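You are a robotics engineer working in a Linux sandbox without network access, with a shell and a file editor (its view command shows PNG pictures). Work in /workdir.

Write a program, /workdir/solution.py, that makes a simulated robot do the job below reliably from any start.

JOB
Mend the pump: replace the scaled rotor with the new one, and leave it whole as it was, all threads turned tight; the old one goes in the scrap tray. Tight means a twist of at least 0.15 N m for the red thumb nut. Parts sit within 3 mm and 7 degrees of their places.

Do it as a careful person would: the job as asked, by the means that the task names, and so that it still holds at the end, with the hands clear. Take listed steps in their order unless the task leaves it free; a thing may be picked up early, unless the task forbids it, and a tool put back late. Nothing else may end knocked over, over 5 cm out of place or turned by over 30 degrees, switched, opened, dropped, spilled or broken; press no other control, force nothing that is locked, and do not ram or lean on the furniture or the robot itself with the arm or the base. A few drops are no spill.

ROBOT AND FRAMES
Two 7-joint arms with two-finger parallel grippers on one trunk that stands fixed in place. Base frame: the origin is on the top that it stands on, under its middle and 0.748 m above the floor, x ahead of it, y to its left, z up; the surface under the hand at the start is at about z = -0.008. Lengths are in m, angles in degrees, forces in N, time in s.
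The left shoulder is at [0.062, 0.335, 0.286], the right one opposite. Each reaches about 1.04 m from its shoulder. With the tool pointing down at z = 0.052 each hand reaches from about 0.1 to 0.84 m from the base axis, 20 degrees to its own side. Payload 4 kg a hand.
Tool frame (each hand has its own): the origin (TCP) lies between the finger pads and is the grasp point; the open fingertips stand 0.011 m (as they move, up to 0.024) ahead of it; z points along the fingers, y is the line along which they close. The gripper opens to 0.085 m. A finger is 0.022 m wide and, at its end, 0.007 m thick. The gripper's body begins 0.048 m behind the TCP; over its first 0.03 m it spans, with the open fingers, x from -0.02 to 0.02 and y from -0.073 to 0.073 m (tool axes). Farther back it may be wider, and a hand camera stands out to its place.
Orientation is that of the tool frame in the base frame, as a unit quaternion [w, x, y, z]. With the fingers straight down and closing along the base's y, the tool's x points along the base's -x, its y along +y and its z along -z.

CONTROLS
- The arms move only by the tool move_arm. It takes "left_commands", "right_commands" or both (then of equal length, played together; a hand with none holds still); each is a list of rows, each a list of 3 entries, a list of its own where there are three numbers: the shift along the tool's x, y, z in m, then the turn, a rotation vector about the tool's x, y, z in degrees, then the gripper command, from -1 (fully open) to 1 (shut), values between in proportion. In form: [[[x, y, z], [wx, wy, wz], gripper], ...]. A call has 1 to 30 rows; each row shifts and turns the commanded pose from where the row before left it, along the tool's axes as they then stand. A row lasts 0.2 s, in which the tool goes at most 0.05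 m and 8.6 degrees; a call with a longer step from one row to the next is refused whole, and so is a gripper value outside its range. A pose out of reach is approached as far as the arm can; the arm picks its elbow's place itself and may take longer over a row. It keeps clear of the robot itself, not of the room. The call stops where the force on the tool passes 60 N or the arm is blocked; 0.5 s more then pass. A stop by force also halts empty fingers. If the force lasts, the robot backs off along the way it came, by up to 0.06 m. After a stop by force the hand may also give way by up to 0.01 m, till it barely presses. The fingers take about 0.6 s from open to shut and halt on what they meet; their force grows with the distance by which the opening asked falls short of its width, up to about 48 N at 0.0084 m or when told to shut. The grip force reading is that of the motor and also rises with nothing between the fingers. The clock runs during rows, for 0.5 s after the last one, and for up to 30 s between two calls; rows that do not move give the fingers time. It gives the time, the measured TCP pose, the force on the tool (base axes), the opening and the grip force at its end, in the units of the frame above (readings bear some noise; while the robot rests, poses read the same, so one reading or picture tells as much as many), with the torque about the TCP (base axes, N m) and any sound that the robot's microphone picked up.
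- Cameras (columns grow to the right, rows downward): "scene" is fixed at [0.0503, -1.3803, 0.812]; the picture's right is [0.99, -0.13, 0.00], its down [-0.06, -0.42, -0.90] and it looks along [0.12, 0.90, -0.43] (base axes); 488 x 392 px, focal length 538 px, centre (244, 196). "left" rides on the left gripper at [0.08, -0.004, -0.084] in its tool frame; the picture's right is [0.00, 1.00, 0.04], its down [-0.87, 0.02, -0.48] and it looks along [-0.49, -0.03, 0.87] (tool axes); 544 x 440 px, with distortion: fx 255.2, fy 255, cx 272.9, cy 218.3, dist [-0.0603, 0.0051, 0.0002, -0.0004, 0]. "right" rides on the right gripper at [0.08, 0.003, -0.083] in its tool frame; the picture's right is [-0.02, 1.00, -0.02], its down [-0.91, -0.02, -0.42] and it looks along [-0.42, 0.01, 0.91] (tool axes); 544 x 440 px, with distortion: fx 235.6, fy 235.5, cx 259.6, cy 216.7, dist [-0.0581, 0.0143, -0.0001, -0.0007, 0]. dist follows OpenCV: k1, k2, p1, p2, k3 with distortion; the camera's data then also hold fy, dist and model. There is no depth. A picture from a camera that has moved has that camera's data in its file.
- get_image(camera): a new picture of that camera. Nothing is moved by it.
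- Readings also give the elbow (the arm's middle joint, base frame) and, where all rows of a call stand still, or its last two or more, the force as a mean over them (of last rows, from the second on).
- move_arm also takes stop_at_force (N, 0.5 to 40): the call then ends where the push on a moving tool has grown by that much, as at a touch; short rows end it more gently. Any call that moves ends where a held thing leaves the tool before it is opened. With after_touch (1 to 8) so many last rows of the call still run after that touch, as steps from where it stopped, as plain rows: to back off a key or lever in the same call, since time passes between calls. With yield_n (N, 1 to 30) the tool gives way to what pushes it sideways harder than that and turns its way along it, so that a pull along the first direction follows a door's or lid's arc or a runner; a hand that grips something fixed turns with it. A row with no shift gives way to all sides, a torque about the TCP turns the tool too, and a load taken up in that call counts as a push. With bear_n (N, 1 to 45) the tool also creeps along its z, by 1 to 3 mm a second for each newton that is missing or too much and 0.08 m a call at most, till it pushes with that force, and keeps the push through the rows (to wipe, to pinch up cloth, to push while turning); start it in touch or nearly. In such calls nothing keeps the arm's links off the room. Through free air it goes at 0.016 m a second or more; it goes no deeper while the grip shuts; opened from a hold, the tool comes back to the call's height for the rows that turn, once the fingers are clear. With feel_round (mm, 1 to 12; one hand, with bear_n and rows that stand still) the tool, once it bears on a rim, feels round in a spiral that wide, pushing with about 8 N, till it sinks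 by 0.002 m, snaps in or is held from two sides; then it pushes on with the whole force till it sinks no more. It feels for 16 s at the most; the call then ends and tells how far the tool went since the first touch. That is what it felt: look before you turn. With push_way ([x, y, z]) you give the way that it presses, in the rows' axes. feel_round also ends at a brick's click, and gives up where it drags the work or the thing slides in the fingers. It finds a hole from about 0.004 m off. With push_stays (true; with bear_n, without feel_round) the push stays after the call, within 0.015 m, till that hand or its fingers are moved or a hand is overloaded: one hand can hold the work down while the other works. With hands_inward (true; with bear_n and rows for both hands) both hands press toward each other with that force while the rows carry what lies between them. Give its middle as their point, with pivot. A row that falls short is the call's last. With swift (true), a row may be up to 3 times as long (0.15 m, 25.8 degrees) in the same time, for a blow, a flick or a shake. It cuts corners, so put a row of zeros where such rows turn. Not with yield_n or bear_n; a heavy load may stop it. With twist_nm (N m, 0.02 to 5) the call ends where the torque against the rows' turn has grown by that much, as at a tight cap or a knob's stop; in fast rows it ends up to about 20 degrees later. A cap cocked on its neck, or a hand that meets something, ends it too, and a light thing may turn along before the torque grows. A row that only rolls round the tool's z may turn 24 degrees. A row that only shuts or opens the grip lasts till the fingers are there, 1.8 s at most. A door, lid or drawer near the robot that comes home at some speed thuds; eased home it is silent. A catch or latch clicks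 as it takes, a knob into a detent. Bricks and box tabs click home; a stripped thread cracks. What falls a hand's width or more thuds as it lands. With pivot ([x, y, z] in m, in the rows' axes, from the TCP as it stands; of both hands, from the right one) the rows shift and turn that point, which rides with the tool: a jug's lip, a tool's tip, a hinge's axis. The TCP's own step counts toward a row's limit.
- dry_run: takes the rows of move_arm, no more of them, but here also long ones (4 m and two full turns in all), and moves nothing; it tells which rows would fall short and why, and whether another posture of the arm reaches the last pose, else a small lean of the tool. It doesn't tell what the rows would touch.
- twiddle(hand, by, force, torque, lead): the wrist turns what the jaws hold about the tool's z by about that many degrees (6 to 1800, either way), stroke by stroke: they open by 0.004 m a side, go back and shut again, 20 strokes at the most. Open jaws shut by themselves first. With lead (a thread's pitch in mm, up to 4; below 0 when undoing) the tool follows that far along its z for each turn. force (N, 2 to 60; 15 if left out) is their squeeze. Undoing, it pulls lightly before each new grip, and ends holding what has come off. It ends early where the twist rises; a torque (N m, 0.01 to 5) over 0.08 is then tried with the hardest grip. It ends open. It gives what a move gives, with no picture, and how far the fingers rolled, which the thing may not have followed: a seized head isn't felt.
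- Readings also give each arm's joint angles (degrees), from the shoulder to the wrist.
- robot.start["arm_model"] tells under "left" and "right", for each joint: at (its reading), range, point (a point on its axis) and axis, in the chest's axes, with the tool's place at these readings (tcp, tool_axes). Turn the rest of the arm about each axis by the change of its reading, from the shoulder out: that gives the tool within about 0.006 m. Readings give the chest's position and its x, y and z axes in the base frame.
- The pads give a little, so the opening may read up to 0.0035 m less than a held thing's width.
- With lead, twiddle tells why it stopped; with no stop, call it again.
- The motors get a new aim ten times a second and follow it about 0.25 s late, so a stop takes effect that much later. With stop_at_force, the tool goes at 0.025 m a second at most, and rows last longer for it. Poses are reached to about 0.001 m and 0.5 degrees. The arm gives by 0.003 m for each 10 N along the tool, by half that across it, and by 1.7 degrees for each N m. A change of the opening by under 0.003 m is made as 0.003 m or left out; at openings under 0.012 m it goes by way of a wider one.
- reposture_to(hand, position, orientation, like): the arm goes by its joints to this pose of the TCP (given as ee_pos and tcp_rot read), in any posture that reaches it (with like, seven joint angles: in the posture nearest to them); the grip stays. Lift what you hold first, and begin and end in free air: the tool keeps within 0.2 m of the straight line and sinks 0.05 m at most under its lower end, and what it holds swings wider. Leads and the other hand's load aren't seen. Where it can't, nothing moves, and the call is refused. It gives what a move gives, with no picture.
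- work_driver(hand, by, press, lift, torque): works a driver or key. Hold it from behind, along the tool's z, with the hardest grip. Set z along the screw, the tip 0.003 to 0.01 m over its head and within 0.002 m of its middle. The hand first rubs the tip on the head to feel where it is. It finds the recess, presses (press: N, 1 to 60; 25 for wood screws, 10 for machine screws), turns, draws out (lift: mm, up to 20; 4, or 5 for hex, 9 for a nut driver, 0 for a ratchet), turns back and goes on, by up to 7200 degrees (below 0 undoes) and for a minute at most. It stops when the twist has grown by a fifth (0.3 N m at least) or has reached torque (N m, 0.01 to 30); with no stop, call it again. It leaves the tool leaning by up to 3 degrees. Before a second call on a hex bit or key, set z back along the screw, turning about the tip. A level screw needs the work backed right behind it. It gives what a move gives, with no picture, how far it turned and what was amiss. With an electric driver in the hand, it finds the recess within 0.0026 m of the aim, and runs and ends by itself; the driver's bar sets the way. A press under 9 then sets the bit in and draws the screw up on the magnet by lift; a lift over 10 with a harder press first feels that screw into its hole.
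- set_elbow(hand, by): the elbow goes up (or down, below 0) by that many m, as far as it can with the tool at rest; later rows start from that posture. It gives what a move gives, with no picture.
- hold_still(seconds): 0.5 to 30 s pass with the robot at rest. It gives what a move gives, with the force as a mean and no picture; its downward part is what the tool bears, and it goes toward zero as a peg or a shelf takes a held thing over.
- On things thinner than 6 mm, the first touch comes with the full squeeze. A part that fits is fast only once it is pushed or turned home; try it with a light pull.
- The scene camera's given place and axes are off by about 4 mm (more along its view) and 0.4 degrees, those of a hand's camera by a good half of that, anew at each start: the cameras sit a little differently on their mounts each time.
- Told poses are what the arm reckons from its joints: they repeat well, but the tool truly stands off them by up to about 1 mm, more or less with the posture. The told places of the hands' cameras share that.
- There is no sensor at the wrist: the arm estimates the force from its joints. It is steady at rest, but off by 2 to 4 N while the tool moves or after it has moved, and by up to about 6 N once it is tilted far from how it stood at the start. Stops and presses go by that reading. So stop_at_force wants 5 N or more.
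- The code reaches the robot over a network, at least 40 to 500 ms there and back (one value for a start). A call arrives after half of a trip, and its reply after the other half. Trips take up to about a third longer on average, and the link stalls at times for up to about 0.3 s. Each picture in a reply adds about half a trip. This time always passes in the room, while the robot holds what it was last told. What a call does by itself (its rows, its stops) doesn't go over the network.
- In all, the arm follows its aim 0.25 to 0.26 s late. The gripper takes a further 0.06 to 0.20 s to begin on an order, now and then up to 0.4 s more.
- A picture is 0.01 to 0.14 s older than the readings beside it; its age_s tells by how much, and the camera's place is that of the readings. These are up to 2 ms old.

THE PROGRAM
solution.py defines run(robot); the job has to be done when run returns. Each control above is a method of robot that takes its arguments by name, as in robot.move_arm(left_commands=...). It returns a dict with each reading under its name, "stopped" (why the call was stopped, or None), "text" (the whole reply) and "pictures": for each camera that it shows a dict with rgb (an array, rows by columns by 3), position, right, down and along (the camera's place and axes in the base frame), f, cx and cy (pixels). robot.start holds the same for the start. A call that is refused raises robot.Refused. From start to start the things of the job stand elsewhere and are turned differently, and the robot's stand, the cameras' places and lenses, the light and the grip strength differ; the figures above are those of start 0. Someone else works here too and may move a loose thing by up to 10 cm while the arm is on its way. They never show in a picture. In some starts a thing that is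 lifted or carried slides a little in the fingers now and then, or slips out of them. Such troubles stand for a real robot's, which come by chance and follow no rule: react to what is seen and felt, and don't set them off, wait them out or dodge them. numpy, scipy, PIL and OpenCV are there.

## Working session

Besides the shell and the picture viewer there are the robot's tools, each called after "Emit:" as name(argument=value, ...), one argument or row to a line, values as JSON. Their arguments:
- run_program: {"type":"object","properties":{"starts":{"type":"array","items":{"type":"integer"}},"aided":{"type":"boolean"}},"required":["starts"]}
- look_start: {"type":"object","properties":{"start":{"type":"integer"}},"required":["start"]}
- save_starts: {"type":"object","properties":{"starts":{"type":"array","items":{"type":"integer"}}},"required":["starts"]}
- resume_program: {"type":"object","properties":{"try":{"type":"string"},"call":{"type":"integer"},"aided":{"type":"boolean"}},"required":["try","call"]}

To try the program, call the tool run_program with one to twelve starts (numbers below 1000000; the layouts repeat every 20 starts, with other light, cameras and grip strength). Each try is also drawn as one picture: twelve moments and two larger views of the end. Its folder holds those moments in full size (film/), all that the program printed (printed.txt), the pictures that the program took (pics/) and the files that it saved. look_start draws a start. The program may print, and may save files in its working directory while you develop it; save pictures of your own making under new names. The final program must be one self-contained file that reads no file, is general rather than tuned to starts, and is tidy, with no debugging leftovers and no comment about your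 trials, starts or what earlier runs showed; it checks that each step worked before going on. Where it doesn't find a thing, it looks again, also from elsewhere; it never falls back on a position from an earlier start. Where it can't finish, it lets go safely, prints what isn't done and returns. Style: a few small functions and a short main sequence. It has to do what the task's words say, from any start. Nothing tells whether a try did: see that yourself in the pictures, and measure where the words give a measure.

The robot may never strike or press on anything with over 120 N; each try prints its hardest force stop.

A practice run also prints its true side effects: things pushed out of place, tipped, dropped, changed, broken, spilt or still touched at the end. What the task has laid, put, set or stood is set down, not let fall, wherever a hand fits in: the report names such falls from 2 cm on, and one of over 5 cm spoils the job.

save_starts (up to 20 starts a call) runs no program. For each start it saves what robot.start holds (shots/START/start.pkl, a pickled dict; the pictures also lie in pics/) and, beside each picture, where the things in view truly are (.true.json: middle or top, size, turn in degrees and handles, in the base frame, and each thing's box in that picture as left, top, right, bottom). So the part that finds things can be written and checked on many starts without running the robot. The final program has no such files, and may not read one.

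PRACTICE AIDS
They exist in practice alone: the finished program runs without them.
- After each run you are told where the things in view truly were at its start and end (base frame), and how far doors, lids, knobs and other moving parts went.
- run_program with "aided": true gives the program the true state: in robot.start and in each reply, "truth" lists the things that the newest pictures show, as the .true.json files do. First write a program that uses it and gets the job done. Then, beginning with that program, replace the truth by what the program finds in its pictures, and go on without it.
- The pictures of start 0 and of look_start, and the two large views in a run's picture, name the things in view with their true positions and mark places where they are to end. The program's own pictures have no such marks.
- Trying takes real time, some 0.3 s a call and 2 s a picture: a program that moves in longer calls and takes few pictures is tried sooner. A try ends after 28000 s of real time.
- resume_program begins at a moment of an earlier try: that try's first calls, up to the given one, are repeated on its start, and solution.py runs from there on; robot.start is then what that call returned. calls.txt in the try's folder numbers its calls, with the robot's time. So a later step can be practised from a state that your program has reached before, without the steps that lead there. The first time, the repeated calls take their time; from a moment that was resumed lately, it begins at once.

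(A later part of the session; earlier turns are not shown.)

View /workdir/pics/a.png

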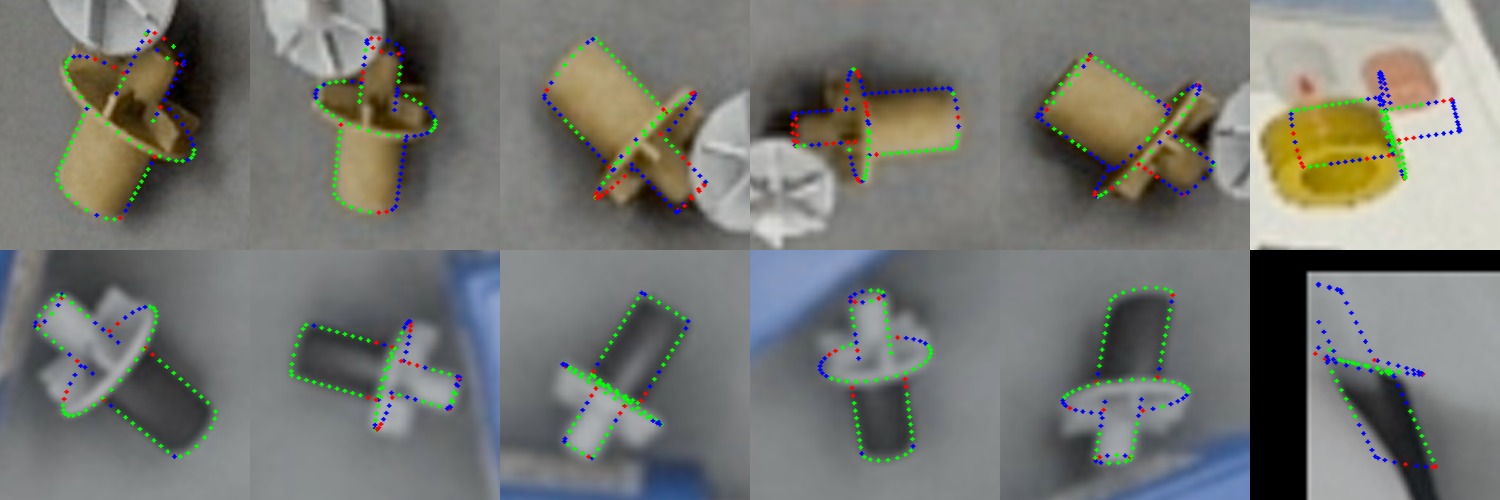

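```bash
cd /workdir && ls && wc -l src/*.py && cat src/a_geom.py src/b_view.py
```

```text
dev
lay.py
pics
runs
shots
solution.py
src
start0
  254 src/a_geom.py
  177 src/b_view.py
   90 src/c_map.py
  123 src/d_hand.py
  428 src/e_job.py
   45 src/z_dev.py
 1117 total
"""Mends the cooler pump: takes it apart, swaps the scaled rotor for the new one and builds it up again."""
from dataclasses import dataclass, replace
from functools import cached_property

import cv2
import numpy as np
from scipy import ndimage
from scipy.spatial.transform import Rotation

inv = np.linalg.inv
norm = np.linalg.norm


class Trouble(Exception):
    """A step that did not work."""


class Blocked(Trouble):
    """The hand could not get where it was to go."""


# ---------------------------------------------------------------- poses (4 x 4 matrices)

def frame(place=(0, 0, 0), yaw=0.0, pitch=0.0, roll=0.0):
    pose = np.eye(4)
    if yaw or pitch or roll:
        pose[:3, :3] = Rotation.from_euler("ZYX", [yaw, pitch, roll], degrees=True).as_matrix()
    pose[:3, 3] = place
    return pose


def nudge(change):
    """The pose for a shift (m) and a rotation vector (degrees)."""
    pose = np.eye(4)
    pose[:3, :3] = cv2.Rodrigues(np.radians(change[3:6]))[0]
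    pose[:3, 3] = change[:3]
    return pose


def pointing_down(place, facing, lean=0.0):
    """The tool pose at a place, with the camera's side facing that way."""
    return frame(place, facing, lean, 180)


def carried(pose, points):
    return np.asarray(points) @ pose[:3, :3].T + pose[:3, 3]


def raised(pose, by):
    return frame((0, 0, by)) @ pose


def at_height(pose, z):
    return raised(pose, z - pose[2, 3])


def bearing(vectors):
    return np.degrees(np.arctan2(vectors[..., 1], vectors[..., 0]))


def heading(poses):
    """Where the x axis points on the table, however far the pose is pitched."""
    return bearing(poses[..., :3, 1] * np.sign(poses[..., 2, 2:3] + 0.2)) - 90


def wrapped(angle, period=360):
    return (angle + period / 2) % period - period / 2


def turn_vector(pose):
    return Rotation.from_matrix(pose[:3, :3]).as_rotvec(degrees=True)


def distance(a, b):
    return norm(a[:3, 3] - b[:3, 3])


def tilt(poses):
    return np.degrees(np.arccos(np.clip(poses[..., 2, 2], -1, 1)))


def grid(middle, reach, step):
    """A level square of points round the middle."""
    offsets = np.arange(-reach, reach + step / 2, step)
    return np.stack(np.meshgrid(offsets, offsets, [0], indexing="ij"), -1)[:, :, 0] + middle


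# ---------------------------------------------------------------- shapes

class Prism:
    """An upright block with rounded corners, or a hole of that form. Sizes are given in mm."""

    def __init__(self, length, width, bottom, top, corner=0, x=0, y=0, yaw=0, hole=False):
        self.sizes, self.yaw, self.blade = np.array([length, width, bottom, top, corner, x, y]), yaw, width == 0
        self.corner, self.bottom, self.top, self.hole = corner / 1e3, bottom / 1e3, top / 1e3, hole
        self.core = np.array([length, width]) / 2e3 - self.corner
        self.pose = frame((x / 1e3, y / 1e3, 0), yaw)
        angles = np.radians(np.arange(1, 362, 2))
        self.outward = np.c_[np.cos(angles), np.sin(angles)]
        self.border = np.sign(self.outward) * self.core + self.corner * self.outward
        run = np.r_[0, np.cumsum(norm(np.diff(self.border, axis=0), axis=1))]
        count = int(np.clip(run[-1] / 0.003, 12, 56))
        marks = (np.arange(count) + 0.5) / count * run[-1]
        self.rim, ahead = (np.stack([np.interp(m, run, c) for c in self.border.T], 1) for m in (marks, marks + 1e-6))
        self.along = (ahead - self.rim) / 1e-6

    def scaled(self, by):
        return Prism(*self.sizes * by, self.yaw, self.hole)

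    def hides(self, points, eye):
        """Which of the points lie behind the block as seen from the eye."""
        points, eye = carried(inv(self.pose), points), carried(inv(self.pose), eye)
        rays = (eye - points) / norm(eye - points, axis=1, keepdims=True)
        ends = np.clip(([self.bottom, self.top] - points[:, 2:]) / (rays[:, 2:] + 1e-12), 5e-4, 2)
        axis = -(points * rays)[:, :2].sum(1, keepdims=True) / (1.000001 - rays[:, 2:] ** 2)
        steps = np.c_[np.linspace(*ends.T, 12, axis=1), np.maximum(axis, 5e-4)]
        on_rays = points[:, None] + rays[:, None] * steps[..., None]
        beyond = np.abs(on_rays[..., :2]) - self.core
        depth = self.corner - norm(np.maximum(beyond, 0), axis=2) - np.minimum(beyond.max(2), 0)
        level = (on_rays[..., 2] > self.bottom - 1e-6) & (on_rays[..., 2] < self.top + 1e-6)
        return ((depth > 1e-4) & level).any(1)

    def edges(self, eye):
        """The edges that face the eye. A row holds a point, the edge's direction, and 1 on a thin bright blade."""
        eye = carried(inv(self.pose), eye)
        away, walled = eye[:2] - self.rim, self.top > self.bottom and not self.hole
        facing = (away[:, 0] * self.along[:, 1] > away[:, 1] * self.along[:, 0]) & walled
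        rows = [np.insert(np.c_[self.rim, self.along], [2, 4], [z, 0], axis=1)[facing | is_open]
                for z, is_open in ((self.top, eye[2] > self.top), (self.bottom, eye[2] < self.bottom))]
        grazed = np.diff(((eye[:2] - self.border) * self.outward).sum(1) > 0) & walled
        rows = np.vstack(rows + [(*point, z, 0, 0, 1) for point in self.border[1:][grazed]
                                 for z in np.arange(self.bottom + 0.002, self.top, 0.0025)])
        return np.c_[carried(self.pose, rows[:, :3]), rows[:, 3:] @ self.pose[:3, :3].T, np.full(len(rows), self.blade)]


def disc(diameter, bottom, top, **more):
    return Prism(diameter, diameter, bottom, top, diameter / 2, **more)


def hidden(points, eye, prisms):
    return np.any([prism.hides(points, eye) for prism in prisms if not (prism.hole or prism.blade)], axis=0)


def outline(shape):
    """Points on the upper and lower rims of a shape's blocks."""
    return np.vstack([carried(p.pose, np.insert(p.rim, 2, z, axis=1)) for p in shape if not p.hole for z in (p.bottom, p.top)])


def fingertip(gap):
    """How far the fingertips stand ahead of the TCP at this opening."""
    return np.sqrt(0.0571 ** 2 - (gap / 2 - 0.0049) ** 2) - 0.0327


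def gripper_shape(gap):
    tip, half = fingertip(gap) * 1e3, gap * 500
    pads = [Prism(23, 8, tip - 40, tip + 1, y=side * (half + 4.5)) for side in (-1, 1)]
    links = [Prism(30, 36, -70, tip - 36, y=side * (half + 19)) for side in (-1, 1)]
    return pads + links + [Prism(50, 146, -90, -50)]


# ---------------------------------------------------------------- the things of the job

def grasp(height, width, depth, lean=0, roll=0):
    """A tool pose in a part's axes, with the fingertips that deep past a point of its axis, and the width there."""
    return pointing_down((0, 0, height), 0, lean) @ frame((0, 0, depth - fingertip(width)), roll), width


@dataclass(eq=False)
class Part:
    """Lengths are those of a pump of nominal size; colours are ranges of brightness, green / red and blue / red."""
    name: str
    shape: list
    colour: tuple
    symmetry: int              # it looks the same when turned by this angle
    width: float = 0.0         # where the fingers take it
    hold: float = 0.0          # height of the fingertips above its foot
    entry: float = 0.0         # how far it slides down into its seat
    seat: np.ndarray = None    # where it belongs
    pose: np.ndarray = None    # where it was last seen
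    fixing: str = ""           # what holds it in its seat
    topple: float = 0.0        # its tilt when it has fallen over
    least: float = 0.45        # the likeness at which it counts as found
    squeeze: float = 0.010     # by how much the jaws aim under its width

    def sized(self, pump, size):
        return replace(self, shape=[prism.scaled(size) for prism in self.shape], width=self.width * size,
                       hold=self.hold * size, entry=self.entry * size, seat=pump @ frame(self.seat[:3, 3] * size))

    @property
    def seated(self):
        return (self.seat is not None and not self.lying
                and norm((self.pose - self.seat)[:2, 3]) < 0.004 and distance(self.pose, self.seat) < 0.011)

    @property
    def lying(self):
        return tilt(self.pose) > 35

    @property
    def spins(self):
        """The turns about its axis that make no difference to the hand."""
        return np.array([frame(yaw=yaw) for yaw in range(0, 360, 360 if self.lying else self.symmetry)])

    def rest(self, lying):
        """Its pose when it stands, or lies, at the origin."""
        points = carried(frame(pitch=self.topple * lying), outline(self.shape))
        return frame((-points[:, 0].mean(), 0, -points[:, 2].min()), 0, self.topple) if lying else frame()

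    def grasps(self, leaning):
        """Ways to take it standing: straight from above, or with a leaning hand by its widest round block."""
        leans = (-35, -25, -15, 15, 25) if leaning else ()
        return [grasp(self.hold, self.width, 0)] + [grasp(*self.waist, 0.007, lean) for lean in leans]

    def lying_grasps(self):
        """Ways to take it lying: aslant so as to stand it up, across its axis, or end to end."""
        shank, length = (0.4 * self.shape[0].top, 2 * self.shape[0].corner), max(prism.top for prism in self.shape)
        return ([grasp(*self.waist, 0.004, lean) for lean in (-55, -45, -65)]
                + [grasp(*across, 0.005, lean, roll)
                   for across in (self.waist, shank) for lean in (-75, -90, -105) for roll in (0, 180)]
                + [grasp(length / 2, length, 0.005, -90, roll) for roll in (-90, 90)])

    @property
    def waist(self):
        block = max(self.shape, key=lambda prism: prism.corner)
        return max(block.top - 0.004, 0.015), max(self.width, 2 * block.corner)


BLACK = (0.0, 0.6, 0.55), (0.85, 1.4, 1.5)
GREY = (0.45, 0.8, 0.75), (1.7, 1.2, 1.3)
PALE = (0.7, 0.85, 0.8), (4.0, 1.2, 1.35)
RED = (0.15, 0.0, 0.0), (4.0, 0.62, 0.55)
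ORANGE = (0.4, 0.2, 0.0), (4.0, 0.8, 0.68)
YELLOW = (0.25, 0.6, 0.0), (4.0, 1.15, 0.62)
BROWN = (0.1, 0.55, 0.0), (4.0, 0.97, 0.8)
ROUND = 15

IMPELLER = [disc(36, 32, 32), disc(10.5, 31, 52.3), *(Prism(35, 0, 41, 41, yaw=yaw) for yaw in (0, 60, 120))]
COVER_SHAPE = [Prism(102.6, 49, 0, 5.8), disc(21.5, 5.8, 22.5), disc(15, 0, 22.5, hole=True),
               disc(8, 0, 5.8, x=38, hole=True), disc(8, 0, 5.8, x=-38, hole=True)]
STRAINER = Part("strainer", [Prism(114.4, 59.2, 0, 41)], BLACK, 180,
                width=0.0595, hold=0.018, entry=0.035, seat=frame((0, 0, 0.051)), fixing="snap")
RING = Part("filter ring", [disc(43, 0, 18.5), disc(23.3, 0, 18.5, hole=True)], YELLOW, ROUND,
            width=0.043, hold=0.003, entry=0.017, seat=frame((0, 0, 0.0655)), topple=90, squeeze=0.003)
NUTS = [Part("thumb nut", [disc(22.2, 1.5, 14.8), disc(6.7, 0, 14.8, hole=True)], RED, ROUND,
             width=0.0222, hold=0.003, entry=0.014, seat=frame((x, 0, 0.0652)), fixing="thread", topple=90)
        for x in (0.038, -0.038)]
COVER = Part("cover", COVER_SHAPE, PALE, 180, width=0.0217, hold=0.009, entry=0.02, seat=frame((0, 0, 0.059)))
OLD_ROTOR = Part("scaled rotor", [disc(19.7, 0.5, 30), *IMPELLER], BROWN, 60,
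                 width=0.0113, hold=0.0435, entry=0.042, seat=frame((0, 0, 0.0175)), topple=75, least=0.26)
NEW_ROTOR = replace(OLD_ROTOR, name="new rotor", shape=[disc(17.5, 0.5, 30), *IMPELLER], colour=PALE)
TRAY = Part("scrap tray", [Prism(125, 97, 24, 24, 10)], ORANGE, 180)
BODY = Part("pump body", [Prism(110, 60, 0, 80), Prism(160, 22, 0, 4), Prism(12, 116, 20, 40)], BLACK, 180, seat=frame())
TRAY_FLOOR = 0.004
THREAD_PITCH = 0.00125
THREAD_LENGTH = 0.007


# ---------------------------------------------------------------- seeing

class Camera:
    """What all pictures of the hand camera share: the error of its mount and the colour of the table."""

    def __init__(self):
        self.error, self.greys = np.zeros(6), []


class View:
    """A picture of the hand camera, with the pose of the tool when it was taken."""

    def __init__(self, camera, picture, tool, gap):
        self.camera, self.tool, self.gripper = camera, tool, gripper_shape(gap)
        self.told = frame(picture["position"])
        self.told[:3, :3] = Rotation.from_matrix(np.c_[picture["right"], picture["down"], picture["along"]]).as_matrix()
        self.focal = np.array([picture["f"], picture.get("fy", picture["f"])])
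        self.centre = np.array([picture["cx"], picture["cy"]])
        self.lens = picture.get("dist", np.zeros(5))
        self.rgb = cv2.GaussianBlur(np.asarray(picture["rgb"], np.float32), (0, 0), 0.8)
        self.light = cv2.GaussianBlur(np.asarray(picture["rgb"], np.float32) ** 2, (0, 0), 0.8)
        slopes = (cv2.Scharr(self.rgb, -1, 1, 0) + 1j * cv2.Scharr(self.rgb, -1, 0, 1)) / 32
        self.busy = ndimage.gaussian_filter((np.abs(slopes) ** 2).sum(2), 0.8)
        self.grain = ndimage.gaussian_filter((slopes ** 2).sum(2), 0.8) / (self.busy + 16)
        camera.greys.append(np.median(self.rgb[:len(self.rgb) // 2], axis=(0, 1)))

    @property
    def pose(self):
        return self.told @ nudge(self.camera.error)

    @cached_property
    def bare(self):
        """The bare table: the largest smooth patch of its colour."""
        smooth = (self.busy < 4 * np.percentile(self.busy, 40) + 6) & self.coloured(GREY)
        specks = ndimage.label(~smooth)[0]
        smooth |= (np.bincount(specks.ravel()) < 12)[specks]
        patches = ndimage.label(ndimage.binary_erosion(smooth, iterations=7, border_value=1))[0]
        largest = np.bincount(patches.ravel(), minlength=2)[1:].argmax() + 1
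        return ndimage.binary_dilation(patches == largest, iterations=7)

    def coloured(self, colour):
        red, green, blue = np.moveaxis((self.rgb + 1) / np.median(self.camera.greys, axis=0), -1, 0)
        return cv2.inRange(np.dstack([np.maximum(red, blue), green / red, blue / red]), *colour) > 0

    def pixels(self, points):
        """Where points show in the picture, as column + 1j * row."""
        x, y, z = np.moveaxis(carried(inv(self.pose), points), -1, 0)
        ray = (x + 1j * y) / np.maximum(z, 1e-3)
        k1, k2, p1, p2, k3 = self.lens
        r2 = np.minimum(np.abs(ray) ** 2, 3.5)
        ray = ray * (1 + r2 * (k1 + r2 * (k2 + r2 * k3)) + 2 * (p2 * ray.real + p1 * ray.imag)) + (p2 + 1j * p1) * r2
        return ray.real * self.focal[0] + self.centre[0] + 1j * (ray.imag * self.focal[1] + self.centre[1])

    def trace(self, edges, pose):
        """The pixels of edge points and the unit steps across the edges."""
        here = self.pixels(carried(pose, edges[:, :3]))
        along = self.pixels(carried(pose, edges[:, :3] + 1e-4 * edges[:, 3:6])) - here
        return here, 1j * along / (np.abs(along) + 1e-12)

    def facing_edges(self, shape, pose):
        eye = carried(inv(pose), self.pose[:3, 3])
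        edges = np.vstack([prism.edges(eye) for prism in shape if not prism.blade or tilt(pose) < 35])
        return edges[~hidden(edges[:, :3], eye, shape)]

    def visible_edges(self, shape, pose):
        edges = self.facing_edges(shape, pose)
        return edges[self.shows(carried(pose, edges[:, :3]))]

    def shows(self, points):
        """Which points lie in the picture and not behind the gripper."""
        behind = hidden(carried(inv(self.tool), points), carried(inv(self.tool), self.pose[:3, 3]), self.gripper)
        return sample(np.ones(self.grain.shape, bool), self.pixels(points)) & ~behind

    def edges_near(self, edges, pose, reach):
        """By how many pixels the picture's edge misses each edge point, and how distinct it is (0 to 1)."""
        pixels, across = self.trace(edges, pose)
        steps = np.arange(-reach - 2, reach + 2.1, 0.5)
        line = (pixels[:, None] + across[:, None] * steps).astype(np.complex64)
        light = cv2.remap(self.light, line.real.copy(), line.imag.copy(), cv2.INTER_CUBIC, borderMode=cv2.BORDER_REPLICATE)
        light /= np.sqrt(4 * light.mean(1, keepdims=True).clip(0) + 400)
        crest = norm(np.maximum(light[:, 3:-3] - (light[:, :-6] + light[:, 6:]) / 2, 0), axis=2)
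        slope = np.where(edges[:, 6:], 2 * crest, norm(light[:, 4:-2] - light[:, 2:-4], axis=2))
        before, peak, after = slope[:, :-2], slope[:, 1:-1], slope[:, 2:]
        clear = ((peak > before) & (peak >= after)) * peak ** 2 / (peak ** 2 + 100)
        best = np.arange(len(pixels)), np.argmax(clear * np.exp(-(steps[4:-4] / reach) ** 2), axis=1)
        fine = 0.25 * (after - before)[best] / np.maximum((2 * peak - before - after)[best], 1e-3)
        return steps[4:-4][best[1]] + np.clip(fine, -0.25, 0.25), clear[best]


def sample(image, pixels):
    """The image's values at these pixels, and zero outside it."""
    columns, rows = np.rint(pixels.real).astype(int), np.rint(pixels.imag).astype(int)
    inside = (columns >= 2) & (columns < image.shape[1] - 2) & (rows >= 2) & (rows < image.shape[0] - 2)
    return image[rows * inside, columns * inside] * inside


def fit(shape, pose, views, slack, reaches=(5, 3, 2, 1.5), camera_slack=(0,) * 6):
    """Moves a shape until its edges lie on those in the views.

    slack tells how far it may shift (m) and turn (degrees) along level axes, and by what share it may grow.
    With camera_slack the error of the camera's mount is corrected as well.
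    """
    camera, slack = views[0].camera, np.r_[slack, camera_slack]
    axes, error = frame(pose[:3, 3], heading(pose)), camera.error
    moves = np.diag(slack)[slack > 0]
    amounts = np.zeros(len(moves))

    def apply(amounts):
        change = amounts @ moves
        camera.error = error + change[7:]
        return axes @ nudge(change) @ np.diag([1 + change[6]] * 3 + [1]) @ inv(axes) @ pose

    def traced(now):
        return np.hstack([view.trace(edges, now) for view, edges in seen])

    for reach in reaches:
        now = apply(amounts)
        seen = [(view, edges) for view in views if len(edges := view.visible_edges(shape, now))]
        if not seen:
            break
        miss, clear = np.hstack([view.edges_near(edges, now, reach) for view, edges in seen])
        here, across = traced(now)
        rates = np.array([((traced(apply(amounts + unit / 100))[0] - here) / across).real * 100 for unit in np.eye(len(moves))])
        step = np.zeros(len(moves))
        for _ in range(4):
            weighted = rates * clear / (1 + ((miss - step @ rates) / (0.3 * reach)) ** 2)
            step = np.linalg.solve(weighted @ rates.T + np.eye(len(moves)), weighted @ miss - amounts)
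        amounts = amounts + step
    return apply(amounts)


def all_round(agreement, across):
    """The mean agreement of edge points with a picture, less what is owed to edges of one direction alone."""
    mean = agreement.mean(-1)
    return mean - np.abs((agreement * across ** 2).mean(-1) - mean * (across ** 2).mean())


def likeness(part, pose, view, shade=0.0):
    """How well the view shows the part at this pose, from 0 to 1, by its edges and, but for the shade, its colour."""
    edges = view.visible_edges(part.shape, pose)
    if len(edges) < 8:
        return 0.0
    pixels, across = view.trace(edges, pose)
    miss, clear = view.edges_near(edges, pose, 2)
    inside = pixels.mean() + np.outer([0.5, 0.75], pixels - pixels.mean())
    hue = np.clip(2 * sample(view.coloured(part.colour), inside).mean(), shade, 1)
    agreement = (sample(view.grain, pixels) / across ** 2).real * np.exp(-miss ** 2 / 2) * (clear > 0)
    return hue * all_round(agreement, across) * len(edges) / (len(edges) + 8)


def best_fit(part, starts, view, slack, shade=0.0):
    """Fits the part from several starts, with a liking for the first. Gives the best likeness and its pose."""
    poses = [fit(part.shape, start, [view], slack) for start in starts]
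    scores = [likeness(part, pose, view, shade) - 0.04 * (pose is not poses[0]) for pose in poses]
    return max(scores), poses[np.argmax(scores)]


def guesses(part, view, cells, rests):
    """The few poses, each one of the rests at one of the cells, at which the view looks most like the part."""
    middle = carried(rests[0], outline(part.shape)).mean(0) * [0, 0, 1]
    hint = ndimage.uniform_filter(1.0 * (view.coloured(part.colour) & ~view.bare), 13)
    cells = cells[sample(hint, view.pixels(cells + middle)) > 0.15]
    cells = cells[view.shows(cells + middle)]
    tiles = np.floor(cells[:, :2] / 0.08) @ [1, 1000]
    found = []
    for tile in (cells[tiles == key] for key in np.unique(tiles)):
        scores = []
        for rest in rests:
            edges = view.facing_edges(part.shape, frame(tile.mean(0)) @ rest)[::2]
            across = view.trace(edges, frame(tile.mean(0)) @ rest)[1]
            grain = sample(view.grain, view.pixels(tile[:, None] + carried(rest, edges[:, :3])))
            scores.append(all_round((grain / across ** 2).real, across))
        rest, cell = np.unravel_index(np.argmax(scores), np.shape(scores))
        found.append((np.max(scores), frame(tile[cell]) @ rests[rest]))
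    return [pose for score, pose in sorted(found, key=lambda guess: -guess[0])[:3] if score > 0.12]
```

```bash
cd /workdir && cat src/c_map.py src/d_hand.py src/z_dev.py
```

```text
def spot_strainer(views):
    """The strainer's pose, grown to the pump's size, if at least two views agree on it."""
    lid = replace(STRAINER, shape=[Prism(112, 58, 41, 41)])
    cells = grid((0.42, 0, 0.045), 0.42, 0.005).reshape(-1, 3)
    cells = cells[sum(sample(view.bare, view.pixels(cells + [0, 0, 0.02])) for view in views) < 2]
    rests = [frame(yaw=yaw) for yaw in range(0, 180, 6)]
    best, found = 0.42, None
    for guess in [guess for view in views[-2:] for guess in guesses(lid, view, cells, rests)]:
        pose = fit(STRAINER.shape, guess, views, (0.01, 0.01, 0.008, 0, 0, 5, 0.05), (8, 5, 3, 2))
        scores = [likeness(STRAINER, fit(STRAINER.shape, pose, [view], (0.002, 0.002, 0.002, 0, 0, 0, 0)), view)
                  for view in views]
        if sorted(scores)[-2] > best and 0.8 < norm(pose[:, 0]) < 1.2 and abs(pose[2, 3] - 0.045) < 0.03:
            best, found = sorted(scores)[-2], pose
    return found


# ---------------------------------------------------------------- the table and the room on it

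class Table:
    """Knows how high things stand on the table, and so where there is room for the hand and for parts."""

    CELL = 0.005
    LEVELS = np.arange(0, 0.13, 0.02)

    def __init__(self, z, posts, parts):
        self.z, self.posts, self.parts = z, posts, parts
        self.cells = grid((0.4, 0, z), 0.6, self.CELL)
        self.votes = np.zeros((len(self.LEVELS), *self.cells.shape[:2]))

    def add(self, view):
        """Wherever a view shows bare table, nothing stands in its line of sight."""
        self.votes += [sample(view.bare, view.pixels(self.cells + [0, 0, level])) for level in self.LEVELS]

    def index(self, points):
        places = np.rint((points[..., :2] - self.cells[0, 0, :2]) / self.CELL).astype(int)
        return tuple(np.moveaxis(places.clip(0, len(self.cells) - 1), -1, 0))

    def others(self, part):
        return [other for other in self.parts if other is not part and other.pose is not None]

    def taken(self, leaving_out):
        """For each level, the cells in which something stands or may stand."""
        unknown = np.logical_and.accumulate(self.votes < 2)
        known = np.zeros_like(unknown)
        for part in self.others(None):
            points = carried(part.pose, outline(part.shape))
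            hull = cv2.convexHull(np.int32(np.c_[self.index(points)[::-1]]))
            footprint = cv2.fillConvexPoly(np.zeros(known.shape[1:]), hull, 1) > 0
            below = self.LEVELS < points[:, 2].max() - self.z
            unknown[~below] &= ndimage.distance_transform_edt(~footprint) * self.CELL > 0.03
            known[below] |= footprint & (part is not leaving_out)
        for post in self.posts:
            known |= norm(self.cells[..., :2] - post, axis=2) < 0.055
        return known | unknown

    def open_cells(self, middle, reach, step):
        """The points round the middle at which nothing big and tall stands."""
        cells = grid((*middle[:2], self.z), reach, step)
        return cells[ndimage.distance_transform_edt(self.votes.max(0) == 0)[self.index(cells)] * self.CELL < 0.04]

    def crowding(self, poses, balls, leaving_out):
        """By how much balls (x, y, z, radius) that ride with each pose come too near to things or the table."""
        room = np.array([ndimage.distance_transform_edt(~level) - ndimage.distance_transform_edt(level)
                         for level in self.taken(leaving_out)]) * self.CELL
        middles = np.swapaxes(poses[..., :3, :3] @ balls[:, :3].T + poses[..., :3, 3:], -1, -2)
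        heights, radii = middles[..., 2] - self.z, balls[:, 3]
        levels = np.digitize(heights - radii / 2, self.LEVELS[1:])
        return (radii + 0.025 - room[(levels, *self.index(middles))]).clip(0) + 10 * (1.3 * radii - 0.005 - heights).clip(0)

    def beyond_known(self, points):
        """How far points lie outside the things that are known to stand on the table."""
        hull = cv2.convexHull(np.float32([*self.posts, *(part.pose[:2, 3] for part in self.others(None))]))
        return np.array([max(0, -cv2.pointPolygonTest(hull, tuple(point[:2]), True)) for point in points])


def locate(part, views, table, lying=False):
    """Where on the table at least two of the views show the part, or None."""
    cells = table.open_cells((0.4, 0), 0.5, 0.0025 if part.symmetry < 180 else 0.004)
    yaws = range(0, 360, 12) if lying else range(0, part.symmetry, {ROUND: ROUND, 60: 10, 180: 6}[part.symmetry])
    rests = [frame(yaw=yaw) @ part.rest(lying) for yaw in yaws]
    hits = [best_fit(part, [guess], view, (0.004, 0.004, 0, 0, 0, 6, 0))
            for view in views for guess in guesses(part, view, cells, rests)]
    found = [fit(part.shape, pose, views, (0.004, 0.004, 0.002 if lying else 0.0005, 0, 0, 6, 0))
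             for score, pose in hits if score > 0.7 * part.least
             and all(distance(pose, other.pose) > 0.015 for other in table.others(part) if other.width)]
    scores = [sorted(likeness(part, pose, view) for view in views)[-2] for pose in found]
    note('locate', part.name, [(round(float(a), 2), q[:3, 3].round(3), round(tilt(q))) for a, q in sorted(zip(scores, found), key=lambda x: -x[0])[:2]], found=list(zip(scores, found)))
    return found[np.argmax(scores)] if max(scores, default=0) > part.least else None


# ---------------------------------------------------------------- the hand

FULL_GAP = 0.085
WRIST = 0.309


def between(start, end, count):
    """So many evenly spaced poses, the last one at the end."""
    turn = turn_vector(inv(start) @ end)
    return [frame((end - start)[:3, 3] * share) @ start @ nudge(np.r_[0, 0, 0, turn * share])
            for share in np.arange(1, count + 1) / count]


class Hand:
    def __init__(self, robot, side):
        self.robot, self.side, self.camera, self.opening = robot, side, Camera(), FULL_GAP
        self.shoulder = np.add(robot.start["arm_model"][side]["point"][1], robot.start["chest position"])
        self.posts = np.array([(0, 0), self.shoulder[:2] * [1, -1]])    # the trunk and the other arm's base
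        self.read(robot.start)

    def read(self, reply):
        self.pose = frame(reply[self.side + "_ee_pos"])
        self.pose[:3, :3] = Rotation.from_quat(np.roll(reply[self.side + "_tcp_rot"], -1)).as_matrix()
        self.push, self.torque = reply[self.side + "_force"][2], reply[self.side + "_torque"][2]
        self.gap, self.wrist = reply[self.side + "_finger_gap"], reply[self.side + "_joint angles"][6]
        self.text = reply["text"]

    def play(self, steps, **options):
        """Makes steps, each given in the tool's axes. Tells why the arm stopped early, if it did."""
        grip = float(np.clip(1 - 2 * self.opening / FULL_GAP, -1, 1))
        rows, owed = [], np.zeros(3)
        for step in steps:
            shift = (owed + step[:3, 3]).round(4)    # the robot takes whole tenths of a millimetre
            owed = (owed + step[:3, 3] - shift) @ step[:3, :3]
            rows.append([shift.tolist(), turn_vector(step).tolist(), grip])
        for first in range(0, len(rows), 30):
            reply = self.robot.move_arm(**{self.side + "_commands": rows[first:first + 30]}, **options)
            self.read(reply)
            if "out of reach" in self.text:
                raise Blocked("a pose was out of reach")
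            if "left the tool" in self.text:
                raise Trouble("the load slipped out of the fingers")
            if reply["stopped"]:
                return reply["stopped"]
        return None

    def move(self, *goals, pace=0.04, **options):
        poses = [self.pose]
        for goal in goals:
            count = max(distance(poses[-1], goal) / pace, norm(turn_vector(inv(poses[-1]) @ goal)) / 8, 0.1)
            poses += between(poses[-1], goal, int(np.ceil(count)))
        return self.play([inv(a) @ b for a, b in zip(poses, poses[1:])] + [frame()] * 2, **options)

    def go(self, *goals, **options):
        """A move that must not be stopped."""
        if stopped := self.move(*goals, **options):
            raise Blocked(stopped)

    def lower(self, *goals, force=6):
        """Moves gently and tells whether the tool touched something on the way."""
        return bool(self.move(*goals, pace=0.004, stop_at_force=force))

    def roll(self, angle, lead=0.0, pace=11, rest=0, **options):
        """Rolls the tool about its own axis, going ahead by the lead for each turn."""
        count = max(1, int(np.ceil(abs(angle) / pace)))
        return self.play([frame((0, 0, lead * angle / 360 / count), angle / count)] * count + [frame()] * rest, **options)

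    def jaws(self, opening):
        self.opening = opening
        self.play([frame()])

    def look(self):
        return View(self.camera, self.robot.get_image(camera=self.side)["pictures"][self.side], self.pose, self.gap)

    def outward(self, places):
        return bearing(places - self.shoulder)

    def twist(self, poses):
        """How far the wrist is rolled from its middle at these poses."""
        return wrapped(heading(poses) - self.outward(poses[..., :3, 3] - WRIST * poses[..., :3, 2]))

    def elbow_room(self, places):
        return norm(places[..., None, :2] - self.posts, axis=-1).min(-1) - 0.172

    def strain(self, poses):
        """By how much the poses lie beyond the arm's easy reach."""
        stretch = norm(poses[..., :3, 3] - WRIST * poses[..., :3, 2] - self.shoulder, axis=-1)
        room = self.elbow_room(poses[..., :3, 3] - WRIST / 2 * poses[..., :3, 2])
        return np.clip([0.262 - stretch, stretch - 0.715, (np.abs(self.twist(poses)) - 150) / 1e3, -room], 0, None).sum(0)

    def over(self, place, z, twist):
        """A pose to look from, as nearly above the place as the arm reaches with ease."""
        spots = grid((*place[:2], z), 0.5, 0.01).reshape(-1, 3)
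        reach = norm((spots - self.shoulder)[:, :2], axis=1)
        spots = spots[(reach > 0.26) & (reach < np.interp(z, [0.15, 0.35], [0.66, 0.55])) & (self.elbow_room(spots) > 0.04)]
        spot = spots[norm(spots[:, :2] - place[:2], axis=1).argmin()]
        return pointing_down(spot, self.outward(spot) + twist)

    def swing(self, goal, bend=0.0):
        """Poses on a way to the goal, bent sideways, along which the wrist does not roll through its stop."""
        line, start, end = goal[:3, 3] - self.pose[:3, 3], self.twist(self.pose), self.twist(goal)
        start = self.wrist + wrapped(start - self.wrist)
        turn = end - start + wrapped(heading(goal) - end - heading(self.pose) + start)
        sideways = np.cross(line, [0, 0, 1]) / (norm(line) + 1e-9) * bend
        count = int(max((norm(line) + 2 * abs(bend)) / 0.036, abs(turn) / 7.5)) + 1
        shares = np.arange(1, count + 1) / count
        leans = between(frame(-self.pose[:3, 3]) @ self.pose, frame(yaw=-turn) @ frame(-goal[:3, 3]) @ goal, count)
        return np.array([frame(self.pose[:3, 3] + line * share + sideways * np.sin(np.pi * share), turn * share) @ lean
                         for share, lean in zip(shares, leans)])


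def hand_balls(gap):
    """Balls (x, y, z, radius) in the tool's axes that stand for fingers, knuckles, body, wrist and camera."""
    return np.array([(0, side * (gap / 2 + out), z, radius) for side in (-1, 1)
                     for out, z, radius in ((0.004, 0.01, 0.012), (0.02, -0.035, 0.022))]
                    + [(0, 0, -0.1, 0.05), (0, 0, -0.2, 0.05), (0, 0, -WRIST, 0.05), (0.085, 0, -0.1, 0.04)])


def park(hand):
    """Lifts the idle hand high out of the other one's way."""
    hand.go(raised(hand.pose, 0.1), pointing_down(hand.shoulder + [0.38, -0.02, 0.33], 180, 30))

# ---- dev wrapper
import pickle, traceback, time
np.set_printoptions(suppress=True, precision=4, linewidth=250)
_LOG, _OUT, _ST = [], open('out.txt', 'w'), dict(truth=[], n=0, clock=0)
def note(*a, part=None, pose=None, **k):
    x = ''
    if part is not None:
        if _LOG: _LOG[-1].setdefault('fits', []).append((a[0], part.name, pose, [p.sizes for p in part.shape]))
        key = part.name.split()[0 if 'rotor' in part.name else -1]
        c = carried(pose, [0, 0, max(p.top for p in part.shape) / 2])
        ts = sorted([t for t in _ST['truth'] if key in t['name'] and 'centre' in t], key=lambda t: norm(t['centre'] - c))
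        if ts: x = 'ERR %s yaw %.0f tilt %s' % (((c - ts[0]['centre']) * 1e3).round(1), wrapped(heading(pose) - ts[0]['yaw'], part.symmetry), ts[0]['tilt'])
    print('#%d' % _ST['n'], *a, x, file=_OUT, flush=True)
class _Proxy:
    def __init__(s, r): s.r, s.start, s.Refused = r, r.start, r.Refused
    def __getattr__(s, name):
        def call(**k):
            r = getattr(s.r, name)(**k); _ST['n'] += 1
            if name == 'get_image': _ST['truth'] = r.get('truth') or []; _ST['pic'] = r['pictures'][k['camera']]
            elif 'clock' in r:
                _ST['clock'] = r['clock']
                if 'right_commands' in k:
                    M = frame(r['right_ee_pos']); M[:3, :3] = Rotation.from_quat(np.roll(r['right_tcp_rot'], -1)).as_matrix()
                    if r['stopped'] or 'cmd' not in _ST or 'feel_round' in k: _ST['cmd'] = M
                    else:
                        for row in k['right_commands']: _ST['cmd'] = _ST['cmd'] @ nudge(np.r_[row[0], row[1]])
                    _ST['lag'] = ((M - _ST['cmd'])[:3, 3] * 1e3).round(1)
                ex = [l[:230] for l in r['text'].split('\n') if l and not l.startswith(('left_', 'right_', 'chest', 'clock', 'right joints', 'left joints', 'head pan')) and 'mean' not in l]
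                print('    .%d' % _ST['n'], r['clock'], len(k.get('right_commands', [])), *['%s=%s' % i for i in k.items() if 'commands' not in i[0]], np.array(r['right_ee_pos']), 'lag', _ST.get('lag'), 'f', np.array(r['right_force']), 'tz', r['right_torque'][2], 'gap', r['right_finger_gap'], 'q', np.round(r['right_joint angles']).astype(int), *(['!!'] + ex if ex else []), file=_OUT, flush=True)
            return r
        return call
_look = Hand.look
def _logged_look(h):
    v = _look(h); p = _ST['pic']
    _LOG.append(dict(tag=_ST['n'], pic=dict(p, rgb=cv2.imencode('.jpg', p['rgb'], [1, 97])[1]), truth=_ST['truth'], p=h.pose[:3, 3], R=h.pose[:3, :3], gap=h.gap, error=h.camera.error.copy()))
    return v
Hand.look = _logged_look
_run = run
def run(robot):
    t0 = time.process_time()
    try: _run(_Proxy(robot))
    except Exception as e: note('CRASH', traceback.format_exc()); print('CRASH', repr(e))
    finally:
        note('END clock', _ST['clock'], 'cpu', round(time.process_time() - t0), 'pics', len(_LOG)); pickle.dump(_LOG, open('log.pkl', 'wb'))
```

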